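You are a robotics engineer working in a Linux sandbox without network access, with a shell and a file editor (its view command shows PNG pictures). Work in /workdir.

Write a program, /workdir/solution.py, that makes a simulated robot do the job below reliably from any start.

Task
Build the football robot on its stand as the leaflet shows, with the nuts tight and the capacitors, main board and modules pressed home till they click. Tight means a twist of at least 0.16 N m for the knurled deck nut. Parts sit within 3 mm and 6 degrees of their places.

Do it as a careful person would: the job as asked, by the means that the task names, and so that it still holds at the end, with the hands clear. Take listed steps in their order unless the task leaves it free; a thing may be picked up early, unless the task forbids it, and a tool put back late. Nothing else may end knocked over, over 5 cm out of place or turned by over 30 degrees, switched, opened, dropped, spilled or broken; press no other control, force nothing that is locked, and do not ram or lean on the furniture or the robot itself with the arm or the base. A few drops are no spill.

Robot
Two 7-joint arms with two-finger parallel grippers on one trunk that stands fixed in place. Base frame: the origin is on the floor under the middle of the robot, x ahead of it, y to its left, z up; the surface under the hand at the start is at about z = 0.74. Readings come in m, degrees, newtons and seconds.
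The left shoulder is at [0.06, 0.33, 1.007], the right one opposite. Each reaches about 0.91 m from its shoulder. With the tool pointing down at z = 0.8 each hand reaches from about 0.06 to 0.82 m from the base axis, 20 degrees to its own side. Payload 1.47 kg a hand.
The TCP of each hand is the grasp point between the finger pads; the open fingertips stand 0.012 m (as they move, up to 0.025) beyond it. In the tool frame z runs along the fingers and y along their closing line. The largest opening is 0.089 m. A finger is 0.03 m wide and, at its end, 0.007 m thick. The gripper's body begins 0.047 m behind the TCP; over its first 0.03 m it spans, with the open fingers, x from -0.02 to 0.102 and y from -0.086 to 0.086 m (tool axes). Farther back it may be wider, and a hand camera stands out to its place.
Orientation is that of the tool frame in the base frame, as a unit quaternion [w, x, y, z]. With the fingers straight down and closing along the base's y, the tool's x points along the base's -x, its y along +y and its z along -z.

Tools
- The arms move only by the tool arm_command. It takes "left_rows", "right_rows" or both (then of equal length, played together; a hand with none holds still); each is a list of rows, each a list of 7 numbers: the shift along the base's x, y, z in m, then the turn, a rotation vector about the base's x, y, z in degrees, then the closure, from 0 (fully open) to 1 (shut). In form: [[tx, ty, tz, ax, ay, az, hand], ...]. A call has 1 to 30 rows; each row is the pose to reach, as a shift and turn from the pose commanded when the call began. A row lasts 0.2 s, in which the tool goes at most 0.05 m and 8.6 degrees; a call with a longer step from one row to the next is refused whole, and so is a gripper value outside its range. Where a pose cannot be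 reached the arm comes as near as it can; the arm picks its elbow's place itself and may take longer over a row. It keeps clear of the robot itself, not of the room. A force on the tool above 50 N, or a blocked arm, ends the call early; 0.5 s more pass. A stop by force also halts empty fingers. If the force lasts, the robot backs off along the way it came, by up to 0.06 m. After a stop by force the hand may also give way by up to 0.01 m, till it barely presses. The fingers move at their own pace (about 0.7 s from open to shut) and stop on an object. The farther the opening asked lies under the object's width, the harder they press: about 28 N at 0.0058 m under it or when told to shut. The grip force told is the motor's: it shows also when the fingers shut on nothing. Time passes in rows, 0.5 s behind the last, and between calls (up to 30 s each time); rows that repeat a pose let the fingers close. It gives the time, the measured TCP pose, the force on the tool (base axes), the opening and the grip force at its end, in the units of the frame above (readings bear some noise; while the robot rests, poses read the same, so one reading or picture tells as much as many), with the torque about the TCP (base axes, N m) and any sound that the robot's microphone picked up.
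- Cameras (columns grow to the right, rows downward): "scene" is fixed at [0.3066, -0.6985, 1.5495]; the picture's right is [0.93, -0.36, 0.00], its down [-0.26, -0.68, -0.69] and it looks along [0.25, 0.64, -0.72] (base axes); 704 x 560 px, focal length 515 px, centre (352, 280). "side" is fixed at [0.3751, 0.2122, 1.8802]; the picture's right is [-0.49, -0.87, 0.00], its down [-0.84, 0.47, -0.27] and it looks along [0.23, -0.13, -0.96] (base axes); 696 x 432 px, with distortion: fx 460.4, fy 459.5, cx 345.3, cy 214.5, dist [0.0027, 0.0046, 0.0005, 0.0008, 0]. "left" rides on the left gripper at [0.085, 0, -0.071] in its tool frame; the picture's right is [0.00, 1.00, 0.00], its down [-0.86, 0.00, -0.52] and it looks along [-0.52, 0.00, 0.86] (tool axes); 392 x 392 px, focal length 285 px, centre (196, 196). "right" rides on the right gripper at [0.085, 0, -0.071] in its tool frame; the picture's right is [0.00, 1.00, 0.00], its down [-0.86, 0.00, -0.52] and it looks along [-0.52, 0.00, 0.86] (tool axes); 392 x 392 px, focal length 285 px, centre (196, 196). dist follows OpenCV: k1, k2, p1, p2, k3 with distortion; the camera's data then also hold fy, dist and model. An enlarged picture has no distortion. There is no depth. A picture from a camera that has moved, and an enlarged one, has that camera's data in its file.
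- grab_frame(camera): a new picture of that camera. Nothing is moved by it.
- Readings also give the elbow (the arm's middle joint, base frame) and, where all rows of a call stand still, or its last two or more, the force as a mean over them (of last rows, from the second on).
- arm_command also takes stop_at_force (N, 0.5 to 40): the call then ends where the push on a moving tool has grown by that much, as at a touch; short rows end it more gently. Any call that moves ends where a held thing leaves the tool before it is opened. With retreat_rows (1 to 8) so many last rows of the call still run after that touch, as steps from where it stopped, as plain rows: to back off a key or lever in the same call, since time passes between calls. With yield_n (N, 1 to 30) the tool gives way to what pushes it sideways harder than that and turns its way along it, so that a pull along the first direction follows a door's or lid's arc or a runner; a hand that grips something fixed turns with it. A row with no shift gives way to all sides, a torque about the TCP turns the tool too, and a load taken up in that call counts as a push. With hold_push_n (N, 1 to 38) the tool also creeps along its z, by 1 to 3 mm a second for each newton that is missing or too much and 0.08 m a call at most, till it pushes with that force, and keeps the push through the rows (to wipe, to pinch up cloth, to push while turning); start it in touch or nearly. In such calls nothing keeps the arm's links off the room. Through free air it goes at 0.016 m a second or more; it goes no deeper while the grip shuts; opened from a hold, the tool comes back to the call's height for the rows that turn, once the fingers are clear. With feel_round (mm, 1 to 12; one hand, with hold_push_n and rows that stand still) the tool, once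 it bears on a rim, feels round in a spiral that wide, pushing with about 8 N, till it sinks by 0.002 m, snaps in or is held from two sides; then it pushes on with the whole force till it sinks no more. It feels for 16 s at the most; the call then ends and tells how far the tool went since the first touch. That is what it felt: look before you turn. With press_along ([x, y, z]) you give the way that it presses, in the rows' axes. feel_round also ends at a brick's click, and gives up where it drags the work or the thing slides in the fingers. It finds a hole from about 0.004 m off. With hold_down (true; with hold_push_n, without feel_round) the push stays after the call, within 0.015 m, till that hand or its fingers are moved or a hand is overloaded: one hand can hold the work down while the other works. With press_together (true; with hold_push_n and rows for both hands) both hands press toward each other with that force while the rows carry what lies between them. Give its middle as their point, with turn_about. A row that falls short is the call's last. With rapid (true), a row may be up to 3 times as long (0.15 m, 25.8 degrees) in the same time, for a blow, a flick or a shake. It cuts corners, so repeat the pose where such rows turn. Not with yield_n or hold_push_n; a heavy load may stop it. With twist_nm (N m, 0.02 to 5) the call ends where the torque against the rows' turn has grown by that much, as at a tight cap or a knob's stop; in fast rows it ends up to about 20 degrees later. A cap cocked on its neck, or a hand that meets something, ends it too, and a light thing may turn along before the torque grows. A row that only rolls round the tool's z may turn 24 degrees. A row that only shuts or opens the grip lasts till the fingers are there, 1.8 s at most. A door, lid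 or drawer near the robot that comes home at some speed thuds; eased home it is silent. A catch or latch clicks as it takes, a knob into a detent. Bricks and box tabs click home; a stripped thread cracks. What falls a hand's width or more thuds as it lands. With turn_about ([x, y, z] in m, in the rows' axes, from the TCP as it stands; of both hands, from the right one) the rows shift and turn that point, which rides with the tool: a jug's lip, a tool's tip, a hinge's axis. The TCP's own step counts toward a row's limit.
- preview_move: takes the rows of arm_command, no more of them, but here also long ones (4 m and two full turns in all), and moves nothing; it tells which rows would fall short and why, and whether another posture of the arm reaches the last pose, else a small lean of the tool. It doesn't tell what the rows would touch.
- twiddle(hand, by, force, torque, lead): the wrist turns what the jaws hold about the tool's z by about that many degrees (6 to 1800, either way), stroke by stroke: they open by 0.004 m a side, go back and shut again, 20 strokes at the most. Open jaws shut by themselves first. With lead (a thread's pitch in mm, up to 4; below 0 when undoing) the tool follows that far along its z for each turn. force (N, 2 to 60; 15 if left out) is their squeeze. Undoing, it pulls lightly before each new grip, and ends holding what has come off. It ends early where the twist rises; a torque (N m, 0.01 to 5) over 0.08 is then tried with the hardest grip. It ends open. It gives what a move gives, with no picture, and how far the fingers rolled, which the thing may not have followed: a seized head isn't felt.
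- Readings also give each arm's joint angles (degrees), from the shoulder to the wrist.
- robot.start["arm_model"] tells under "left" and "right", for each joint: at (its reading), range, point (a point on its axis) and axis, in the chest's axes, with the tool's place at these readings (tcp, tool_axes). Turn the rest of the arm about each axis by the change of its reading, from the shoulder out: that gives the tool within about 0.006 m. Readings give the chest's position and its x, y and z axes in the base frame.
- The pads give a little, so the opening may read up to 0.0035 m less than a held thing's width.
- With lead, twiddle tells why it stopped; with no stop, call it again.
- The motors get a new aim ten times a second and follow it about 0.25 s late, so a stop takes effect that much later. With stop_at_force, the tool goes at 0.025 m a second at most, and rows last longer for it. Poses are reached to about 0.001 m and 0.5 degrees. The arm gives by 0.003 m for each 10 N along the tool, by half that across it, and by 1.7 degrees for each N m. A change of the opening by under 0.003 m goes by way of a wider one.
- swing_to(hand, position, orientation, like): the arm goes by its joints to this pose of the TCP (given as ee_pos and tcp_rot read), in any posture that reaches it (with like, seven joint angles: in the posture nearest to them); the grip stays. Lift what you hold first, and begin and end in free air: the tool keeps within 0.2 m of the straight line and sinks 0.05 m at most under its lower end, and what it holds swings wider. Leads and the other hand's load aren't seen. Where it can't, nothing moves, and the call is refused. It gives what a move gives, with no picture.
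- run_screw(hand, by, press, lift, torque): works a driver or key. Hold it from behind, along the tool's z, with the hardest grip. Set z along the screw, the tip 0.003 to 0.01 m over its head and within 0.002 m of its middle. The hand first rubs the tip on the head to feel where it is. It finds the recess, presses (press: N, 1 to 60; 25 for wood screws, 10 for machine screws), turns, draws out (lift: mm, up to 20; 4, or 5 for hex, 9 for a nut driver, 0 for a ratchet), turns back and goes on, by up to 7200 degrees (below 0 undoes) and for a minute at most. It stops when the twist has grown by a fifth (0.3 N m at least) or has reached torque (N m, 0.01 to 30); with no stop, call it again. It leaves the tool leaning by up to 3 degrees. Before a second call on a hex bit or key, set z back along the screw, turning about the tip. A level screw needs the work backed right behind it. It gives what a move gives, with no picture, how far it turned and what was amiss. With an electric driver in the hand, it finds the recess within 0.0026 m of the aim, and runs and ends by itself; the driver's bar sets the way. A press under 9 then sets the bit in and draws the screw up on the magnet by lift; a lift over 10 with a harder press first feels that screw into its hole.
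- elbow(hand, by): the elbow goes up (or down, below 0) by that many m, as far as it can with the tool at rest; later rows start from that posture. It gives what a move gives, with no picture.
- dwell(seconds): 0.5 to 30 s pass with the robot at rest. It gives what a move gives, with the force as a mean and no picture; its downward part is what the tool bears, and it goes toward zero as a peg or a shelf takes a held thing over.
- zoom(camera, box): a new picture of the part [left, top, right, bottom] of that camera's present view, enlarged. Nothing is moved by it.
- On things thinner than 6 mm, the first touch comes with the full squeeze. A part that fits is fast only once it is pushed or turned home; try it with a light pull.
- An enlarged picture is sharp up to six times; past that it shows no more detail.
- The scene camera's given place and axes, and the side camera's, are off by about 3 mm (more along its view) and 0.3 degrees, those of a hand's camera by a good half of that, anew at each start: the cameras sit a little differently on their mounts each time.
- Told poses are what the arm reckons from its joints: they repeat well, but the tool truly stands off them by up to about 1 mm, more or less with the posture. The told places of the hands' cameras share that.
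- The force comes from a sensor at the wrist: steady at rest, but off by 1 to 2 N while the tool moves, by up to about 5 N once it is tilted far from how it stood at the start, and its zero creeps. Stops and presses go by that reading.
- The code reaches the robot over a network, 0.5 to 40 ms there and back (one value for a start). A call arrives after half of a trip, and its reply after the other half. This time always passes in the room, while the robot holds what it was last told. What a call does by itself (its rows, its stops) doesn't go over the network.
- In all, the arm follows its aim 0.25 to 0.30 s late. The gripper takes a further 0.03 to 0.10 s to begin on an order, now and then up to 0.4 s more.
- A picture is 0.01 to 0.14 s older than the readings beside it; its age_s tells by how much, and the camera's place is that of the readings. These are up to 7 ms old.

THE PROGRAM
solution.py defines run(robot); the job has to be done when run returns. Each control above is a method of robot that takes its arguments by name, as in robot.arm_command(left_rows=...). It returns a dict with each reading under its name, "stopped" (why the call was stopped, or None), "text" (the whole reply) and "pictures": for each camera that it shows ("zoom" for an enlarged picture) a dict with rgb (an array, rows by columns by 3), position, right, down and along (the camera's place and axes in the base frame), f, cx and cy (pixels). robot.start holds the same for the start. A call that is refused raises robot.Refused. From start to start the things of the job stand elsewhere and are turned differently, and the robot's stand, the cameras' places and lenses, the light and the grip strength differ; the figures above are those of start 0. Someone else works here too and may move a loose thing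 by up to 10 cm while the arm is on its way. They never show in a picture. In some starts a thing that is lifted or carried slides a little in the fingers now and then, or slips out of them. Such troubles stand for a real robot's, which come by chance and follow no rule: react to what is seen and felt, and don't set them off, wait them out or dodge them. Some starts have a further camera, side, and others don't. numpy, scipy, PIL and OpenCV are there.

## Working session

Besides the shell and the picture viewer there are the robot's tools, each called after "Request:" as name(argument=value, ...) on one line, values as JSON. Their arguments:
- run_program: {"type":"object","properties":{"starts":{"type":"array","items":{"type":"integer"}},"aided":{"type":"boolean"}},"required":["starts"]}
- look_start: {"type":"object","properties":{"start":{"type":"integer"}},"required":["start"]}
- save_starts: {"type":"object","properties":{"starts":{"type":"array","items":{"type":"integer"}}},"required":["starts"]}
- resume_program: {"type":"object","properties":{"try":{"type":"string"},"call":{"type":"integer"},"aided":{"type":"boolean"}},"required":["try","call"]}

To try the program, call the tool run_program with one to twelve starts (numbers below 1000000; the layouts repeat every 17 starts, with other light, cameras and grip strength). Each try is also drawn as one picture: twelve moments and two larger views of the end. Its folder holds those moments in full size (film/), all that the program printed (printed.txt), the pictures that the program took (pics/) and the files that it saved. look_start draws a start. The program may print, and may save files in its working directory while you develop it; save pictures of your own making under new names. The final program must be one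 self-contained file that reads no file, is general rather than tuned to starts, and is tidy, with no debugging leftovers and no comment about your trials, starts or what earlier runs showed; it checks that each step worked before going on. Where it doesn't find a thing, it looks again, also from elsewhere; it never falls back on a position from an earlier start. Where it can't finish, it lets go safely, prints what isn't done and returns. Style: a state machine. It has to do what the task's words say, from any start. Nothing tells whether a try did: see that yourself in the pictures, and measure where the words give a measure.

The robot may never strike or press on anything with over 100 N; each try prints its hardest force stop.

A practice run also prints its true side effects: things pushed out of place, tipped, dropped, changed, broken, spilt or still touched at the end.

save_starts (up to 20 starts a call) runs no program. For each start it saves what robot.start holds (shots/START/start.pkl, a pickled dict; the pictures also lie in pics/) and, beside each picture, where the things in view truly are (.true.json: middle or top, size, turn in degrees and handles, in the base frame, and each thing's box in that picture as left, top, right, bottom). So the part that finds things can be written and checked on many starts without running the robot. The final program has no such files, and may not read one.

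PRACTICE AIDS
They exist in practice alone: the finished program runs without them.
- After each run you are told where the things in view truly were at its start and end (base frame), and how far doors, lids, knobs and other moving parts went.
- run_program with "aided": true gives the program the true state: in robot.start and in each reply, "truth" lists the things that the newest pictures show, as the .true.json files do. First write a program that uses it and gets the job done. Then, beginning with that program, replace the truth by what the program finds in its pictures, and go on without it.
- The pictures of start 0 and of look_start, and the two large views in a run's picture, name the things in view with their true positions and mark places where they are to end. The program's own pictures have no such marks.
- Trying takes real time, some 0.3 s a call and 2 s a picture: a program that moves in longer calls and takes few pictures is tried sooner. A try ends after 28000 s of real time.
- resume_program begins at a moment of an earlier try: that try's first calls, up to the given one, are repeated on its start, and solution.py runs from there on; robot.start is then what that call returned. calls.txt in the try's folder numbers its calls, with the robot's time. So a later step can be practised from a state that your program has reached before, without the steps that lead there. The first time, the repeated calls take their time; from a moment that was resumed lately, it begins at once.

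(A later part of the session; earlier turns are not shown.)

```bash
cd /workdir; cat src/30_vision.py
```

```text
# ---------------------------------------------------------------- pictures and edge fitting

class Picture:
    """A picture, the pose of the camera that took it, and the shapes that stand in its view."""

    def __init__(self, rgb, focus, centre, camera, blockers=()):
        self.rgb, self.f, self.centre = rgb, focus, np.array(centre) - 0.5
        self.pose, self.blockers = camera, blockers

    def smooth(self):
        return cv2.GaussianBlur(self.rgb.astype(np.float32), (0, 0), 0.8)

    def hues(self):
        return hue_maps(self.rgb, self.smooth, table_colour(self.rgb, self.shows_table((330, 880, -600, 600))))

    def shows_table(self, area):
        """Which pixels look toward this area (x0, x1, y0, y1) of the table."""
        rays, eye = self.rays(np.indices(self.rgb.shape[1::-1]).T), self.pose[:3, 3]
        x, y, _ = (eye + rays * (TABLE - eye[2]) / np.minimum(rays[..., 2:], -1e-3)).transpose(2, 0, 1)
        return (x > area[0]) & (x < area[1]) & (y > area[2]) & (y < area[3])

    def covers(self, bodies):
        """For each paint that shows of these placed shapes, the pixels that it takes up."""
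        size, stride = self.rgb.shape[1::-1], 4
        rays = self.rays(np.indices(size).T[stride // 2::stride, stride // 2::stride])
        paints = first_hit(bodies, self.pose[:3, 3], rays.reshape(-1, 3))[1].reshape(rays.shape[:2])
        return {PAINT_NAMES[paint]: cv2.dilate(cv2.resize(np.uint8(paints == paint), size), np.ones((9, 9), np.uint8)) > 0
                for paint in np.unique(paints[paints >= 0])}

    def project(self, points):
        """Pixels and depths of points in the base frame."""
        local = apply(inv(self.pose), points)
        depth = np.maximum(local[..., 2], 1.0)
        return self.centre + self.f * local[..., :2] / depth[..., None], depth

    def shows(self, pixels, margin=2):
        return ((pixels > margin) & (pixels < np.array(self.rgb.shape[1::-1]) - 1 - margin)).all(-1)

    def may_show(self, shape, T):
        centre, depth = self.project(apply(T, shape.middle))
        return depth < shape.radius or self.shows(centre, -1.3 * shape.radius * self.f / depth)

    def shows_whole(self, shape, T):
        pixels = self.project(apply(T, shape.corners))[0]
        return self.shows(pixels).mean() > 0.7

    def rays(self, pixels):
        flat = (np.asarray(pixels, float) - self.centre) / self.f
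        return unit(np.concatenate([flat, np.ones_like(flat[..., :1])], -1)) @ self.pose[:3, :3].T


def first_hit(bodies, eye, rays):
    """Distance, paint and solid (of the first body only, else -1) where rays meet placed shapes."""
    far, paint, solid = np.full(len(rays), np.inf), np.full(len(rays), -1), np.full(len(rays), -1)
    for k, (shape, T) in enumerate(bodies):
        to_middle = apply(T, shape.middle) - eye
        near = np.flatnonzero(np.linalg.norm(np.cross(rays, to_middle), axis=1) < shape.radius)
        if len(near):
            hit, which = shape.cast(apply(inv(T), eye), rays[near] @ T[:3, :3])
            closer = hit < far[near] - 0.01
            near, which = near[closer], which[closer]
            far[near], paint[near], solid[near] = hit[closer], shape.paints[which], -1 if k else which
    return far, paint, solid


class Outline:
    """The edges of a placed shape that one picture should show, and the contrast across them."""

    def __init__(self, picture, shape, T, others=()):
        self.picture, self.shape = picture, shape
        rows, owner = shape.edges
        self.index = np.flatnonzero(picture.shows(picture.project(apply(T, rows[:, :3]))[0], 4))
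        points, out, facing = self.locate(T)
        self.index, points, out = self.index[facing > 0], points[facing > 0], out[facing > 0]
        facing, eye = facing[facing > 0], picture.pose[:3, 3]
        bodies = [(shape, T), *others, *picture.blockers]
        far = np.linalg.norm(points - eye, axis=1)
        _, inner, solid = first_hit(bodies, eye, unit(points - 0.35 * out - eye))
        behind, outer, _ = first_hit(bodies, eye, unit(points + 0.5 * out - eye))
        keep = (solid == owner[self.index]) & (behind > far - 1.5) & (outer != PAINT_NAMES.index("finger"))
        keep &= (inner != outer) | (facing == 2) | (behind > far + 3)
        self.index, inner, outer = self.index[keep], inner[keep], outer[keep]
        contrast = PAINT_RGB[outer] - PAINT_RGB[inner]
        self.signed = np.linalg.norm(contrast, axis=1) > 45
        self.signed &= ~(SHINY[inner] & ~VIVID[outer]) & ~(SHINY[outer] & ~VIVID[inner])
        self.contrast = unit(contrast)
        self.weight = np.where(inner == outer, 0.3, np.where(self.signed, 1.0, 0.6))

    def locate(self, T):
        """Edge points, outward directions across the view, and how many of their two faces show."""
        rows = self.shape.edges[0][self.index]
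        centre, tangent, n1, n2 = rows[:, :3], rows[:, 3:6], rows[:, 6:9], rows[:, 9:12]
        view = unit(apply(inv(T), self.picture.pose[:3, 3]) - centre)
        out = np.cross(tangent, view)
        sideways = np.linalg.norm(out, axis=1) > 0.25
        out = unit(out) * np.where(np.sum(out * (n1 + n2), 1) < 0, -1, 1)[:, None]
        facing = (np.sum(n1 * view, 1) > 0.03).astype(int) + (np.sum(n2 * view, 1) > 0.03) + ~n1.any(1)
        points = centre + rows[:, 12:] * np.where(facing[:, None] == 2, unit(n1 + n2), out)
        return apply(T, points), out @ T[:3, :3].T, facing * sideways

    def profiles(self, T, reach):
        """Edge points, their directions, offsets along those, and the edge strength (0 to 1) at each."""
        points, out, _ = self.locate(T)
        pixels, depth = self.picture.project(points)
        across = self.picture.project(points + out)[0] - pixels
        self.grain = np.median(depth) / self.picture.f
        grain = max(self.grain, reach / 22)
        count = int(np.ceil(max(reach, 2.5 * grain) / grain * 1.5))
        offsets = np.arange(-count - 2, count + 3) * grain / 1.5
        along = unit(across[:, ::-1] * [1, -1]) * 0.3 * self.shape.step * np.linalg.norm(across, axis=1)[:, None]
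        lines = pixels[:, None] + offsets[:, None] * across[:, None]
        colours = sum(cv2.remap(self.picture.smooth, (lines + k * along[:, None]).astype(np.float32), None,
                                cv2.INTER_LINEAR, borderMode=cv2.BORDER_REPLICATE) for k in (-1, 0, 1)) / 3
        change = colours[:, 3:-1] - colours[:, 1:-3] + 0.5 * (colours[:, 4:] - colours[:, :-4])
        strength = np.where(self.signed[:, None], np.maximum(np.sum(change * self.contrast[:, None], 2), 0),
                            np.linalg.norm(change, axis=2))
        strength = np.maximum(strength - 6, 0)
        return points, out, offsets[2:-2], strength / (strength + 25)

    def match(self, T, reach):
        """Edge points, their directions, how far off the picture's edges lie, and a weight for each."""
        points, out, offsets, strength = self.profiles(T, reach)
        left, mid, right = strength[:, :-2], strength[:, 1:-1], strength[:, 2:]
        worth = mid * ((mid > left) & (mid >= right)) / (1 + (1.5 * offsets[1:-1] / offsets[-1]) ** 2)
        pick = np.arange(len(points)), worth.argmax(1)
        fine = 0.5 * (left - right)[pick] / np.minimum((left - 2 * mid + right)[pick], -1e-6)
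        found = offsets[1:-1][pick[1]] + np.clip(fine, -0.5, 0.5) * (offsets[1] - offsets[0])
        return points, out, found, self.weight * mid[pick] * (worth[pick] > 0)


def outlines(pictures, shape, T, others):
    found = [Outline(picture, shape, T, others) for picture in pictures if picture.may_show(shape, T)]
    return [o for o in found if len(o.index) >= 4]


def levers(points, out, T):
    """How each edge point moves along its direction under a nudge of T."""
    return np.c_[out, np.radians(np.cross(points - T[:3, 3], out))]


def best_step(tables, prior, sigma, rng):
    """The nudge that lays most edge points on edges, sought at random over the spread sigma."""
    step, width = np.zeros(6), np.array(sigma, float)
    total = sum(weight.sum() for *_, weight in tables)
    for count in (1500, 400, 300):
        steps = step + np.r_[[np.zeros(6)], rng.normal(size=(count, 6)) * width]
        worth = -0.004 * total * np.sum(((steps + prior) / sigma) ** 2, 1)
        for lever, offsets, strength, weight in tables:
            column = ((steps @ lever.T - offsets[0]) / (offsets[1] - offsets[0])).round().astype(int)
            worth += strength[np.arange(len(lever)), np.clip(column, 0, len(offsets) - 1)] @ weight
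        step, width = steps[worth.argmax()], width * 0.35
    return step


def refine(shape, T, pictures, sigma, others=(), pivot=None):
    """Fit a placed shape to the edges in pictures.

    sigma: how far T may be off, as three shifts and three turns in the pivot's frame, or else about the shape's middle.
    Returns the pose and the share of its edges that the pictures bear out.
    """
    sigma, rng = np.array(sigma, float), np.random.default_rng(0)
    start = pivot = pose(apply(T, shape.middle)) if pivot is None else pivot
    to_shape, into_axes = inv(pivot) @ T, np.kron(np.eye(2), pivot[:3, :3])
    wide = np.clip(2 * max(sigma[:3].max(), np.radians(sigma[3:].max()) * shape.radius * 0.7), 1.5, 7)
    seen = outlines(pictures, shape, T, others)
    if seen:
        tables = []
        for outline in seen:
            points, out, offsets, strength = outline.profiles(T, wide)
            strength = ndimage.gaussian_filter1d(strength, max(wide / 12 / (offsets[1] - offsets[0]), 0.3))
            strength[:, [0, -1]] = 0
            few = slice(None, None, 1 + len(points) // 400)
            tables.append((levers(points, out, pivot)[few] @ into_axes, offsets, strength[few], outline.weight[few]))
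        pivot = nudge(pivot, into_axes @ best_step(tables, 0, sigma, rng))
    for turn_number, reach in enumerate((wide / 3, wide / 4, wide / 6, 0.8, 0.7, 0.7)):
        reach, T = max(reach, 0.7), pivot @ to_shape
        if turn_number in (0, 3):
            seen = outlines(pictures, shape, T, others)
        normal, pull = np.diag(sigma ** -2), -(offset(pivot, start) @ into_axes) / sigma ** 2
        for outline in seen:
            points, out, found, weight = outline.match(T, reach)
            weight = weight * (1 + (found / max(0.35 * reach, outline.grain)) ** 2) ** -2 / (0.4 + outline.grain) ** 2
            lever = levers(points, out, pivot) @ into_axes
            normal, pull = normal + lever.T @ (lever * weight[:, None]), pull + lever.T @ (weight * found)
        pivot = nudge(pivot, into_axes @ np.linalg.solve(normal, pull))
    return pivot @ to_shape, support(seen, pivot @ to_shape)


def support(seen, T):
    """The share of outlines that lies on edges of the pictures."""
    borne = expected = 0.0
    for outline in seen:
        _, _, found, weight = outline.match(T, 0.7)
        borne += weight @ (np.abs(found) < 0.3 + outline.grain)
        expected += outline.weight.sum()
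    return borne / (expected + 3)


# ---------------------------------------------------------------- search by colour

def sphere_points(count):
    z = spread(-1, 1, 2 / count)
    a = np.arange(len(z)) * np.pi * (3 - np.sqrt(5))
    return np.c_[np.sqrt(1 - z * z) * np.cos(a), np.sqrt(1 - z * z) * np.sin(a), z]


VIEW_DIRECTIONS = sphere_points(150)
SIDES_UP = np.array([T[:3, :3] for T in (np.eye(4), turn(Y, -90), turn(X, 180), turn(Y, 90), turn(X, 90), turn(X, -90))])


@functools.lru_cache(None)
def looks(shape):
    """Blurred hue patterns of a shape from every direction: per level of detail the blur, points and hues."""
    size, pitch, distance = 60, shape.radius / 25, 20 * shape.radius
    pixels, levels = np.indices((size, size)).T, {4: [], 2: []}
    for direction in VIEW_DIRECTIONS:
        eye = shape.middle + distance * direction
        camera = Picture(pixels, distance / pitch, (size / 2, size / 2), pose(eye) @ swing(Z, -direction))
        rays = camera.rays(pixels)
        far, paint, _ = first_hit([(shape, np.eye(4))], eye, rays.reshape(-1, 3))
        hit = np.isfinite(far).reshape(size, size)
        outside, nearest = ndimage.distance_transform_edt(~hit, return_indices=True)
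        points = eye + rays * np.minimum(far, 2 * distance).reshape(size, size)[tuple(nearest)][..., None]
        hues = PAINT_HUES[paint].reshape(size, size, -1)
        outline = Outline(camera, shape, np.eye(4))
        u, v = camera.project(outline.locate(np.eye(4))[0])[0].round().astype(int).T
        np.add.at(hues[..., EDGE], (v, u), 0.65 * outline.weight * shape.step / pitch)
        for stride, rows in levels.items():
            keep = np.zeros_like(hit)
            keep[stride // 2::stride, stride // 2::stride] = True
            keep &= outside <= 1.5 * stride
            blurred = np.dstack([blur_hue(hues[..., hue], hue, 0.6 * stride) for hue in HUES])
            rows.append(np.c_[points[keep], blurred[keep], keep[keep]])
    padded = {stride: np.array([np.pad(r, ((0, max(map(len, rows)) - len(r)), (0, 0))) for r in rows], np.float32)
              for stride, rows in levels.items()}
    return [(0.6 * stride * pitch, rows) for stride, rows in padded.items()]


class Evidence:
    """The hue maps of some pictures and what each is worth, less what is already accounted for."""

    def __init__(self, pictures, known=(), wary=True):
        self.pictures, self.wary = list(pictures), wary
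        clear = [~np.any([np.zeros(p.rgb.shape[:2]), *p.covers(p.blockers).values()], 0)[..., None] for p in pictures]
        self.hues = [p.hues * mask for p, mask in zip(pictures, clear)]
        self.worth = [np.full_like(p.hues, 255) * mask for p, mask in zip(pictures, clear)]
        self.account_for(known)

    def discount(self, k, mask, hues):
        for hue in hues:
            self.hues[k][rows, columns, hue] = 0
            self.worth[k][rows, columns, hue] = np.minimum(self.worth[k][rows, columns, hue], 77)

    def account_for(self, bodies):
        """Discount the hues of known things; if wary, also all that bare metal and wood may look like."""
        self.blurred = {}
        for k, picture in enumerate(self.pictures):
            for paint, cover in picture.covers([body for body in bodies if picture.may_show(*body)]).items():
                _, hues, spill = PAINTS[paint]
                self.discount(k, cover, {*hues, GREY})
                if self.wary or paint not in ("metal", "plate", "wood"):
                    self.discount(k, cover, spill)
                    self.discount(k, cover & ~ndimage.binary_erosion(cover, iterations=7) if paint == "wood" else cover, [EDGE])

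    def keep_to(self, area):
        """Discount what lies beside this area (x0, x1, y0, y1) of the table."""
        self.blurred = {}
        for k, picture in enumerate(self.pictures):
            self.discount(k, ~picture.shows_table(area), HUES[:EDGE])

    def read(self, k, pixels, blur, hues):
        """These hues and their worth at pixels of one picture, blurred by that many pixels."""
        key = k, int(round(2 * np.log2(max(blur, 0.7)))), *hues
        if key not in self.blurred:
            blur = 2 ** (key[1] / 2)
            shrink, layers = max(1, int(blur / 1.5)), []
            for maps, hue in itertools.product((self.hues, self.worth), hues):
                small = cv2.resize(maps[k][..., hue] / np.float32(255), None, fx=1 / shrink, fy=1 / shrink, interpolation=cv2.INTER_AREA)
                edges = maps is self.hues and hue == EDGE
                layers.append(np.pad(blur_hue(small * shrink if edges else small, edges * EDGE, blur / shrink), 1))
            self.blurred[key] = shrink, np.dstack(layers)
        shrink, small = self.blurred[key]
        cells = np.clip((pixels + 0.5) / shrink + 1, 0, np.array(small.shape[1::-1]) - 1).astype(np.int32)
        return np.split(small[cells[..., 1], cells[..., 0]], 2, -1)

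    def peaks(self, shape, area, heights, count):
        """Places within area (x0, x1, y0, y1) where the shape's hues stand out."""
        self.blurred = {}
        shares = looks(shape)[1][1][..., 3:-1].sum((0, 1)) * np.where(np.array(HUES) == EDGE, 0.6, 1)
        hues = np.flatnonzero(shares > 0.25 * shares.max())
        shares = shares[hues] / shares[hues].sum()
        size = min(shape.radius, 90)
        step = np.clip(size / 4, 4, 12)
        grid = np.stack(np.meshgrid(np.arange(*area[:2], step), np.arange(*area[2:], step), heights, indexing="ij"), -1)
        total, weight = np.zeros((2, *grid.shape[:3]))
        for k, picture in enumerate(self.pictures):
            pixels, depth = picture.project(grid)
            shown = picture.shows(pixels)
            if shown.any():
                seen, worth = self.read(k, pixels[shown], 0.35 * size * picture.f / np.median(depth[shown]), hues)
                total[shown] += np.exp(0.5 * np.log(seen + 1e-3) @ shares)
                weight[shown] += worth @ shares
        score = total / (weight + 0.7) - 0.0007 * (grid[..., 2] - heights[0])
        flat = score.max(2) + 1e-7 * grid[..., 0, :2] @ (1, 0.37)
        tops = np.argwhere((flat == ndimage.maximum_filter(flat, 2 * int(0.6 * size / step) + 1)) & (flat > 0.08))
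        tops = sorted(map(tuple, tops), key=lambda cell: -flat[cell])[:count]
        return [grid[cell][score[cell].argmax()] for cell in tops]

    def rate(self, shape, places, turns, level):
        """For many poses (middle, rotation): how much hue each explains, and how alike model and pictures are."""
        blur, rows = looks(shape)[level]
        used = np.flatnonzero(rows[..., 3:-1].any((0, 1)))
        rows = rows[..., [0, 1, 2, *(3 + used), -1]]
        cross, own, other = np.zeros((3, len(places)))
        for k, picture in enumerate(self.pictures):
            centre, depth = picture.project(np.median(places, 0))
            if not picture.shows(centre, -0.7 * shape.radius * picture.f / depth):
                continue
            eye = picture.pose
            view = rows[(np.einsum("hij,hi->hj", turns, eye[:3, 3] - places) @ VIEW_DIRECTIONS.T).argmax(1)]
            into = (eye[:3, :3].T @ turns).astype(np.float32)
            local = (view[..., :3] - shape.middle.astype(np.float32)) @ into.transpose(0, 2, 1)
            local += apply(inv(eye), places)[:, None].astype(np.float32)
            pixels = local[..., :2] * (picture.f / np.maximum(local[..., 2:], 1)) + picture.centre.astype(np.float32)
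            seen, worth = self.read(k, pixels, blur * picture.f / depth, used)
            model = view[..., 3:-1]
            cross += np.einsum("hnc,hnc->h", model, seen)
            own += np.einsum("hnc,hnc->h", model * model, worth)
            other += np.einsum("hnc,hnc->h", seen * view[..., -1:], seen)
        return 2 * cross - own, 2 * cross / (own + other + 0.5)

    def likeness(self, shape, T):
        return self.rate(shape, apply(T, shape.middle)[None], T[None, :3, :3], 1)[1][0]

    def search(self, kind, place, width, ground, rng, rounds=6):
        """The likeliest distinct poses of a kind of thing near a place on the ground, with the likeness of each."""
        shape, wobble, spin = kind.shape, kind.wobble, 0.0
        count = (260 if rounds > 1 else 100) * kind.sides * (3 if wobble else 1)
        side = np.arange(count) % kind.sides
        yaws = rng.uniform(*kind.yaws, (count, 1))
        turns = Rotation.from_euler("z", yaws, degrees=True).as_matrix() @ SIDES_UP[side]
        places = np.tile(np.array(place, float), (count, 1))
        resting = rng.random(count) < (0.6 if wobble else 1)
        for level, keep in ((0, 40), (0, 24), (0, 16), (1, 12), (1, 9), (1, 7))[:rounds]:
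            leans = rng.normal(size=(len(places), 3)) * [wobble, wobble, spin]
            turns = Rotation.from_rotvec(leans, degrees=True).as_matrix() @ turns
            places = places + rng.normal(size=places.shape) * width
            floor = ground - (turns[:, 2] @ (shape.corners - shape.middle).T).min(1) if kind.loose else shape.middle[2] + kind.level
            places[:, 2] = np.where(resting, floor, np.maximum(places[:, 2], floor))
            gain, likeness = np.hstack([self.rate(shape, places[k:k + 800], turns[k:k + 800], level) for k in range(0, len(places), 800)])
            worth = gain + likeness * np.abs(gain).max() * 0.7
            worth -= 0.04 * np.abs(worth).max() * ~resting
            axes = turns[..., 2] if shape.round else turns.reshape(-1, 9) / np.sqrt(3)
            upright, chosen, twins = np.where(side == 0, worth, -np.inf).argmax(), [], np.zeros(len(places))
            while len(chosen) < keep and np.isfinite(worth.max()):
                chosen.append(worth.argmax())
                twins += axes @ axes[chosen[-1]] > 0.92
                worth[chosen[-1]] = worth[twins >= (1 if level else 3)] = -np.inf
            chosen += [upright] * (upright not in chosen)
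            found = [(pose(places[k], turns[k]) @ shift(*-shape.middle), likeness[k]) for k in chosen]
            if likeness[chosen].max() < 0.25 + 0.1 * level:
                return []
            again = np.repeat(chosen, 40 if level else 20)
            places, turns, resting, side = places[again], turns[again], resting[again], side[again]
            width, wobble, spin = width * 0.6, wobble * 0.65, spin * 0.6 if spin else 10.0
        return found
```

```bash
cd /workdir; cat src/35_finding.py src/40_hands.py
```

```text
# ---------------------------------------------------------------- finding the things on the table

@dataclasses.dataclass(frozen=True, eq=False)
class Kind:
    """What a kind of thing looks like and how it may lie."""
    name: str
    shape: Shape
    count: int = 1
    sides: int = 1          # how many of SIDES_UP it may rest on
    wobble: float = 0.0     # degrees that it may lean beyond that
    twins: tuple = ()       # moves about its middle that leave it looking much the same
    jolts: int = 0          # how often its fit is tried anew from poses round about
    yaws: tuple = (0, 360)
    loose: bool = True
    level: float = TABLE    # the height of a fixed thing's origin


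HALF_TURN = (turn(Z, 180),)
WHEEL_TURNS = tuple(shift(z=-3.4) @ turn(X, k * 360 / 21) @ shift(z=3.4) for k in (-5, -4, 4, 5))
FACING_US = (-115, -65)
KINDS = {kind.name: kind for kind in (
    Kind("chassis", CHASSIS_ON_STAND, yaws=FACING_US, loose=False, level=TABLE + CHASSIS_TOP),
    Kind("leaflet", LEAFLET, twins=(shift(82), shift(-82)), jolts=5, yaws=FACING_US, loose=False),
    Kind("rail", RAIL, jolts=2, loose=False),
    Kind("rack", RACK, twins=HALF_TURN, jolts=2, loose=False),
    Kind("board", BOARD, sides=3, twins=HALF_TURN),
    Kind("dribbler", DRIBBLER, sides=6),
    Kind("solenoid", SOLENOID, sides=4, twins=HALF_TURN),
    Kind("deck", DECK),
    Kind("sleeve", SLEEVE, 3, sides=2),
    Kind("gyro", GYRO, sides=6),
    Kind("radio", RADIO, sides=6, twins=(turn(Z, 90),)),
    Kind("battery", BATTERY, sides=6, twins=HALF_TURN),
    Kind("drive", DRIVE, 4, sides=6, wobble=15, twins=WHEEL_TURNS),
    Kind("capacitor", CAPACITOR, 2, sides=3),
    Kind("nut", NUT, 3, sides=3))}
SURE, LIKELY, DOUBTFUL = 1.36, 1.2, 0.95


@dataclasses.dataclass(eq=False)
class Thing:
    kind: Kind
    pose: np.ndarray
    borne: float = 0.0      # the share of its edges that pictures bore out
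    merit: float = 0.0      # that, and how well its colours matched
    seated: object = None   # the step of the leaflet that it has been fitted for

    @property
    def body(self):
        return self.kind.shape, self.pose

    @property
    def middle(self):
        return apply(self.pose, self.kind.shape.middle)


def gap(shape, T, others, sparse=1):
    """About the least distance between a placed shape and the others; below zero where they overlap."""
    least = 50.0
    for other, S in others:
        between = inv(T) @ S
        if np.linalg.norm(apply(between, other.middle) - shape.middle) < shape.radius + other.radius + least:
            points = apply(between, other.cloud[::sparse])
            points = points[((points > shape.corners.min(0) - least) & (points < shape.corners.max(0) + least)).all(1)]
            least = min(least, shape.distance(points).min(initial=least))
    return least


def around(point, reach):
    return point[0] - reach, point[0] + reach, point[1] - reach, point[1] + reach


def within(point, area, margin=15):
    return area[0] - margin < point[0] < area[1] + margin and area[2] - margin < point[1] < area[3] + margin


def overlap(area, other):
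    return [pick(a, b) for pick, a, b in zip((max, min, max, min), area, other)]


class Scene:
    """What is known of the things on the table."""

    def __init__(self):
        self.things, self.rng = [], np.random.default_rng(0)

    def all(self, name):
        return [thing for thing in self.things if thing.kind.name == name]

    def bodies(self, but=None):
        return [thing.body for thing in self.things if thing is not but]

    def missing(self, kind):
        return kind.count - len(self.all(kind.name))

    @property
    def table(self):
        """The table's top as x0, x1, y0, y1; the stand is screwed to its middle."""
        x, y = self.all("chassis")[0].pose[:2, 3]
        return x - 240, x + 400, y - 645, y + 645

    def level(self, but=None):
        """A height over all that stands on the table, the leaflet aside."""
        tops = [apply(thing.pose, thing.kind.shape.corners)[:, 2].max() for thing in self.things
                if thing is not but and thing.kind.name != "leaflet"]
        return max(tops + [TABLE + 110])

    def ground(self, point):
        """The height of what is known to lie under a point."""
        firm = [thing.body for thing in self.things if thing.seated or not thing.kind.loose]
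        far, _, _ = first_hit(firm, point + 15 * Z, -Z[None])
        return max(point[2] + 15 - far[0], TABLE)

    def fit(self, kind, poses, evidence, width):
        """The best fit to the edges in the pictures, from poses that may be off by about that width."""
        lean, rise = (1 + kind.wobble / 2, width / (2 if kind.wobble else 5)) if kind.loose else (0.1, 0.3)
        sigma, middle = (width, width, rise, lean, lean, 5), pose(kind.shape.middle)

        def best(starts):
            fits = [Thing(kind, *refine(kind.shape, T, evidence.pictures, sigma, self.bodies())) for T in starts]
            return max((self.rated(thing, evidence) for thing in fits), key=lambda thing: thing.merit)

        thing = best(poses)
        jolts = self.rng.normal(size=(kind.jolts, 4, 6)) * (kind.shape.radius / 9, 8, 0, 0, 0, 3)
        for moves in filter(None, [kind.twins] + [[nudge(np.eye(4), jolt) for jolt in batch] for batch in jolts]):
            thing = max(thing, best([thing.pose @ middle @ move @ inv(middle) for move in moves]), key=lambda thing: thing.merit)
        thing.pose = thing.pose if kind.loose else levelled(thing.pose, kind.level)
        return thing

    @staticmethod
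    def rated(thing, evidence):
        usual = thing.pose[2, 2] > 0.9 or thing.kind.wobble > 0
        thing.merit = thing.borne + evidence.likeness(*thing.body) + 0.1 * usual
        return thing

    def candidates(self, kind, evidence, area, spare=0, heights=None):
        """The best fit of a kind of thing at each of the likeliest places within an area."""
        shape, count, found = kind.shape, self.missing(kind) + spare, []
        width = np.clip(shape.radius / 4, 6, 50)
        if heights is None:
            heights = TABLE + max(shape.middle[2], 10) * np.array([0.6, 1, 1.4]) if kind.loose else kind.level + shape.middle[2:]

        def search(place, rounds):
            ground = self.ground(place)
            return evidence.search(kind, place, width, TABLE if kind.wobble and ground < TABLE + 15 else ground, self.rng, rounds)

        places = evidence.peaks(shape, area, heights, 10 + 2 * count)
        rough = [max((likeness for _, likeness in search(place, 1)), default=0) for place in places]
        searches = [search(places[k], 6) for k in np.argsort(rough)[::-1][:count + 4] if rough[k]]
        for guesses in sorted(filter(None, searches), key=lambda guesses: -guesses[0][1]):
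            best = guesses[0][1]
            if best < 0.55 or sum(thing.merit > best + 0.5 for thing in found) >= count:
                break
            poses = [T for T, likeness in guesses if likeness > 0.8 * best][:6 if kind.wobble else 2]
            poses += [T for T, _ in guesses[len(poses):] if T[2, 2] > 0.9 and kind.sides > 1][:1]
            fit = self.fit(kind, poses, evidence, min(width / 3, 8))
            if within(fit.middle, area):
                found = [thing for thing in found if not self.same(thing, fit) or thing.merit > fit.merit]
                found += [fit] * (not any(self.same(thing, fit) for thing in found))
        return found

    @staticmethod
    def same(one, other):
        return np.linalg.norm(one.middle - other.middle) < 0.6 * min(one.kind.shape.radius, other.kind.shape.radius)

    def collides(self, one, other):
        if not self.same(one, other):
            return gap(*one.body, [other.body], 3) < -6
        return one.kind is other.kind or min(gap(*one.body, [other.body]), gap(*other.body, [one.body])) < -1.5

    def accept(self, pool, least, evidence):
        """Take on the candidates of at least that merit which are still wanted and lie in no other thing."""
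        for thing in sorted(pool, key=lambda thing: -thing.merit):
            if thing.merit >= least and self.missing(thing.kind) and not any(self.collides(thing, t) for t in self.things):
                if self.rated(thing, evidence).merit >= least:
                    self.things.append(thing)
                    evidence.account_for([thing.body])

    def find_fixtures(self, pictures):
        """Look for the fixed things that are missing or were not seen well."""
        self.things = [thing for thing in self.things if thing.kind.loose or thing.merit > SURE or thing.kind.name == "chassis"]
        evidence = Evidence(pictures, self.bodies())

        def find(names, area):
            pool = []
            for least in (SURE, LIKELY, DOUBTFUL):
                kinds = [KINDS[name] for name in names if not self.all(name)]
                pool += [thing for kind in kinds for thing in self.candidates(kind, evidence, area, len(names) - 1)]
                self.accept(pool, least, evidence)

        find(["chassis"], (400, 800, -300, 300))
        if self.all("chassis"):
            near, far, _, _ = self.table
            evidence.keep_to((near, 3000, -1000, 1000))
            find(["leaflet"], (near + 400, far + 80, -300, 300))
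            evidence.keep_to(self.table)
            find(["rack", "rail"], self.table)

    def tumbled(self, kind, evidence, area, poses):
        """Candidates for a thing that may have come to lie any way up, also on the robot that is being built."""
        on_stand = within(self.all("chassis")[0].middle, area, 110)
        heights = np.arange(TABLE + 8, TABLE + kind.shape.radius + 105 * on_stand, np.clip(kind.shape.radius / 2, 8, 16))
        level = self.candidates(kind, evidence, area, 1, heights)
        any_way = dataclasses.replace(kind, sides=6, wobble=22)
        leaning = self.candidates(any_way, evidence, area, 1, heights) + [self.fit(any_way, [T], evidence, 2.5) for T in poses]
        leaning = [self.rated(Thing(kind, thing.pose, thing.borne), evidence) for thing in leaning]
        return level + [thing for thing in leaning
                        if not any(self.same(thing, other) and other.merit > thing.merit - 0.06 for other in level)]

    def take_in(self, pictures, area=None, fallen=None):
        """Check the loose things that these pictures show, and look within an area for the missing or the fallen kind."""
        area = overlap(area or self.table, self.table)
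        shown = [thing for thing in self.things if thing.kind.loose and not thing.seated
                 and sum(p.shows_whole(*thing.body) for p in pictures) >= min(2, len(pictures))]
        self.things = [thing for thing in self.things if thing not in shown]
        evidence = Evidence(pictures, self.bodies(), wary=not fallen)
        evidence.keep_to(self.table)
        pool = [self.fit(thing.kind, [thing.pose], evidence, 2.5) for thing in shown]
        self.accept([thing for thing in pool if not thing.kind.wobble and thing.kind is not fallen], SURE, evidence)
        if fallen and self.missing(fallen):
            pool += self.tumbled(fallen, evidence, area, [thing.pose for thing in shown if thing.kind is fallen])
        searched = {}
        for least in (SURE, LIKELY, DOUBTFUL):
            for kind in () if fallen else KINDS.values():
                if kind.loose and self.missing(kind) and searched.get(kind) != len(self.things):
                    searched[kind] = len(self.things)
                    pool += self.candidates(kind, evidence, area)
                    self.accept(pool, SURE, evidence)
            self.accept(pool, least, evidence)
# ---------------------------------------------------------------- the arms

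DOWN = turn(Y, 180)
ARM_SPAN, WRIST_LENGTH, WRIST_OFFSET = 630.0, 246.8, 76.0
WINDING = 150.0
STROKE, THREAD = 168.0, 1.0     # degrees that a nut is turned from one grip, and its pitch


class Trouble(Exception):
    """A step did not work out."""


class OutOfReach(Trouble):
    """An arm did not get to where it was sent."""


def tool_pose(at, yaw, pitch=0.0):
    """At yaw 0 the camera is on the robot's side; pitch swings the fingers toward the camera's side."""
    return pose(at) @ turn(Z, yaw) @ turn(Y, pitch) @ DOWN


def lean_of(T):
    return rotvec(swing(-Z, T[:3, 2]))


class Hand:
    """One arm with its gripper and camera."""

    def __init__(self, robot, name):
        self.robot, self.name, self.side = robot, name, 1 if name == "left" else -1
        model = robot.start["arm_model"][name]
        self.shoulder = 1000 * (np.array(robot.start["chest position"])
                                + np.array(model["point"][0]) @ np.array(robot.start["chest axes"]))
        self.rest = tool_pose((350, 500 * self.side, 1080), 160 * self.side)
        self.camera, self.closure, self.heard = HAND_CAMERA, 0.0, []
        self.read(robot.start)
        self.aim = self.pose

    def read(self, reply):
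        def value(key):
            return np.array(reply[f"{self.name}_{key}"], float)

        w, *xyz = value("tcp_rot")
        self.pose = pose(1000 * value("ee_pos"), Rotation.from_quat([*xyz, w]).as_matrix())
        self.opening, self.joints = 1000 * float(value("opening")), value("joint angles")
        self.force = value("mean force" if f"{self.name}_mean force" in reply else "wrist_force")
        self.elbow, self.torque = 1000 * value("elbow"), value("wrist_torque")
        self.stopped, self.text = reply["stopped"], reply["text"]
        self.heard += [line for line in self.text.splitlines() if line.startswith("heard")]

    @property
    def clicked(self):
        return any("snap" in sound or "click" in sound for sound in self.heard)

    # -- what the arm can reach

    def winding(self, T):
        """About the angle of the last joint at this pose."""
        yaw = heading((inv(turn(lean_of(T))) @ T @ DOWN)[:3, 0])
        return (yaw - heading(T[:3, 3] - self.shoulder) - 172 * self.side + 180) % 360 - 180

    def stretch(self, T):
        """From 0 for an easy place and lean to above 1 for one that is out of reach."""
        flange = T[:3, 3] - WRIST_LENGTH * T[:3, 2] - self.shoulder
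        along = flange @ T[:3, 2]
        span = np.hypot(along, np.linalg.norm(flange - along * T[:3, 2]) - WRIST_OFFSET)
        inward = -angle(T[:3, 2], -Z) * np.cos(np.radians(heading(T[:3, 2]) - heading(flange)))
        return max((span - 430) / (ARM_SPAN - 430), (270 - span) / 100, inward / 45, 0)

    def strain(self, T):
        """The stretch, or likewise how near the wrist is to the end of its turn."""
        return max(self.stretch(T), (abs(self.winding(T)) - 90) / (WINDING - 90))

    def leaned(self, T, degrees, pivot):
        """The pose turned about a point so that the fingers point farther away from the shoulder."""
        return pose(pivot) @ turn(unit(np.cross(pivot - self.shoulder, Z)), degrees) @ pose(-pivot) @ T

    def eased(self, T):
        """The pose with just so much lean that it is in easy reach."""
        return min((self.leaned(T, degrees, T[:3, 3]) for degrees in range(0, 46, 2)), key=lambda S: max(self.stretch(S), 0.9))

    def route(self, goals, length=42.0, degrees=7.5):
        """Poses from here through the goals in steps of that size, the wrist turning the way that is free."""
        poses, here = [], self.pose
        wound = self.winding(here)
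        wound += 360 * round((self.side * self.joints[6] - wound) / 360)
        for goal in goals:
            wound_goal = self.winding(goal)
            if apart(goal, here)[1] < 20 and abs(wound_goal - wound) > 270:
                wound_goal += 360 * np.sign(wound - wound_goal)
            ends = np.array([[*T[:3, 3], *lean_of(T), w] for T, w in ((here, wound), (goal, wound_goal))])
            knots = np.linspace(ends[0], ends[1], 41)
            yaws = np.unwrap([k[6] + heading(k[:3] - self.shoulder) + 172 * self.side for k in knots], period=360)
            knots[:, 6] = yaws
            steps = np.diff(knots, axis=0)
            cost = np.maximum(np.linalg.norm(steps[:, :3], axis=1) / length,
                              (np.linalg.norm(steps[:, 3:6], axis=1) + np.abs(steps[:, 6])) / degrees)
            cost = np.r_[0, np.cumsum(cost + 1e-9)]
            count = int(cost[-1] + 0.999)
            for at in np.r_[(np.arange(count) + 0.5) / count if count > 1 else [], 1] * cost[-1]:
                k = np.array([np.interp(at, cost, column) for column in knots.T])
                poses.append(pose(k[:3]) @ turn(k[3:6]) @ turn(Z, k[6]) @ DOWN)
            poses[-1], here, wound = goal, goal, wound_goal
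        return poses

    def rows(self, poses):
        steps = [offset(T, self.aim) for T in poses]
        return {f"{self.name}_rows": [[*map(float, s[:3] / 1000), *map(float, s[3:]), self.closure] for s in steps]}

    # -- moving

    def play(self, poses, **options):
        """Run through poses, as far as the arm reaches; true if nothing stopped the hand."""
        distance, degrees = apart(self.aim, self.pose)
        if not 2 < distance < 20 or degrees > 4:
            self.aim = self.pose
        for batch in (poses[k:k + 30] for k in range(0, len(poses), 30)):
            self.read(self.robot.arm_command(**self.rows(batch), **options))
            yielded = self.stopped or "hold_push_n" in options or "commanded pose" in self.text or "short by" in self.text
            self.aim = self.pose if yielded else batch[-1]
            distance, degrees = apart(self.aim, batch[-1])
            if self.stopped or distance > 7 or degrees > 1:
                break
        return not self.stopped

    def go(self, *goals, pace=1.0):
        """Move through free air."""
        if not self.play(self.route(goals, 42 * pace, 7.5 * pace) + [goals[-1]]):
            raise Trouble(self.stopped)
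        self.check_at(goals[-1])

    def check_at(self, goal):
        distance, degrees = apart(self.pose, goal)
        if distance > 12 or degrees > 4:
            raise OutOfReach(f"the {self.name} hand fell short by {distance:.0f} mm and {degrees:.0f} degrees")

    def feel_to(self, *goals, force, stride=5.0):
        """Move slowly till the push grows by that force; true if the hand arrived without."""
        arrived = self.play(self.route(goals, stride, 3), stop_at_force=force)
        if arrived:
            self.check_at(goals[-1])
        return arrived

    def settle(self, goal):
        for _ in range(3):
            distance, degrees = apart(self.pose, goal)
            if distance < 0.35 and degrees < 0.55:
                break
            self.aim = self.pose
            self.play(self.route([goal], 10, 4) + [goal])

    def open_to(self, opening):
        self.closure = float(np.clip(1 - opening / FULL_OPENING, 0, 1))
        self.play([self.pose])

    def raise_elbow(self):
        """Bring the elbow back up where it has wandered to one side."""
        line = apply(self.pose, -WRIST_LENGTH * Z) - self.shoulder
        if angle(np.cross(line, self.elbow - self.shoulder), np.cross(line, Z)) > 30:
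            with contextlib.suppress(self.robot.Refused):
                self.read(self.robot.elbow(hand=self.name, by=0.2))
                self.aim = self.pose

    @property
    def tangle(self):
        """How far the joints of the shoulder are turned from their middles."""
        return np.abs(self.joints[[0, 2]]).max()

    def swing_to_rest(self):
        """Go by the joints to the resting place, into a posture that leaves them all room to turn."""
        x, y, z, w = Rotation.from_matrix(self.rest[:3, :3]).as_quat()
        self.read(self.robot.swing_to(hand=self.name, position=list(self.rest[:3, 3] / 1000), orientation=[w, x, y, z],
                                      like=[-20, -30, -10, 125, 0, 88, -45]))
        self.aim = self.pose

    def stroke(self, middle, opening, twist):
        """Grip a nut anew and turn it on about that pose till the twist rises by so much; returns how far the fingers turned."""
        def roll(degrees, lead, *then, **options):
            self.aim, angles = self.pose, np.linspace(0, degrees, 2 + int(abs(degrees) / 23))[1:]
            self.play([*(self.pose @ turn(Z, a) @ shift(z=lead * a / 360) for a in angles), *then], **options)

        start = middle @ turn(Z, self.winding(middle) - STROKE / 2)
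        self.open_to(opening)
        roll(self.winding(self.pose) - STROKE / 2, 0, start, start)
        self.open_to(0)
        roll(STROKE, THREAD, twist_nm=twist)
        return STROKE / 2 - self.winding(self.pose)

    def unscrew(self):
        for _ in range(6):
            self.read(self.robot.twiddle(hand=self.name, by=-1800, lead=-THREAD, force=30, torque=0.5))
            self.aim = self.pose
            if "come off" in str(self.stopped):
                break
        self.open_to(0)

    # -- seeing

    def picture(self, box=None):
        if box is None:
            data = self.robot.grab_frame(camera=self.name)["pictures"][self.name]
        else:
            data = self.robot.zoom(camera=self.name, box=[int(round(edge)) for edge in box])["pictures"]["zoom"]
        told = Rotation.from_matrix(np.array([data["right"], data["down"], data["along"]]).T).as_matrix()
        tool = pose(self.pose[:3, 3], told @ HAND_CAMERA[:3, :3].T)
        blockers = [(fingers(round(self.opening)), tool), (PALM_FRONT, tool)]
        return Picture(data["rgb"], data["f"], (data["cx"], data["cy"]), tool @ self.camera, blockers)

    def tool_in(self, picture):
        return picture.pose @ inv(self.camera)

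    def calibrate(self):
        """Find from the look of the fingers how the camera sits on the hand; true if they showed well."""
        picture = self.picture()
        tool, picture.blockers = self.tool_in(picture), ()
        fits = [refine(pads(self.opening), pose(along * picture.pose[:3, 2]) @ tool, [picture], (2, 2, 2, 0.01, 0.01, 0.01))
                for along in (-4, -2, 0, 2, 4)]
        seen, borne = max(fits, key=lambda fit: fit[1])
        self.camera = inv(seen) @ picture.pose if borne > 0.42 else self.camera
        return borne > 0.42

    def close_up(self, points, margin=12.0):
        """An enlarged picture of these points."""
        local = apply(inv(self.pose @ HAND_CAMERA), points)
        pixels = CAMERA_SIZE / 2 + CAMERA_FOCUS * local[:, :2] / np.maximum(local[:, 2:], 20)
        lo, hi = np.clip([pixels.min(0), pixels.max(0)], 0, CAMERA_SIZE)
        half = np.clip((hi - lo).max() / 2 + margin * CAMERA_FOCUS / np.median(local[:, 2]), 40, CAMERA_SIZE / 2)
        middle = np.clip((lo + hi) / 2, half, CAMERA_SIZE - half).round()
        return self.picture([*(middle - int(half)), *(middle + int(half))])


def viewing(point, yaw, pitch, distance, above_axis=10.0):
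    """The tool pose from which the camera sees a point that far off, so many degrees away from the fingers."""
    camera = tool_pose((0, 0, 0), yaw, pitch) @ HAND_CAMERA
    sight = camera[:3, :3] @ turn(X, above_axis)[:3, 2]
    return tool_pose(point - distance * sight - camera[:3, 3], yaw, pitch)
```

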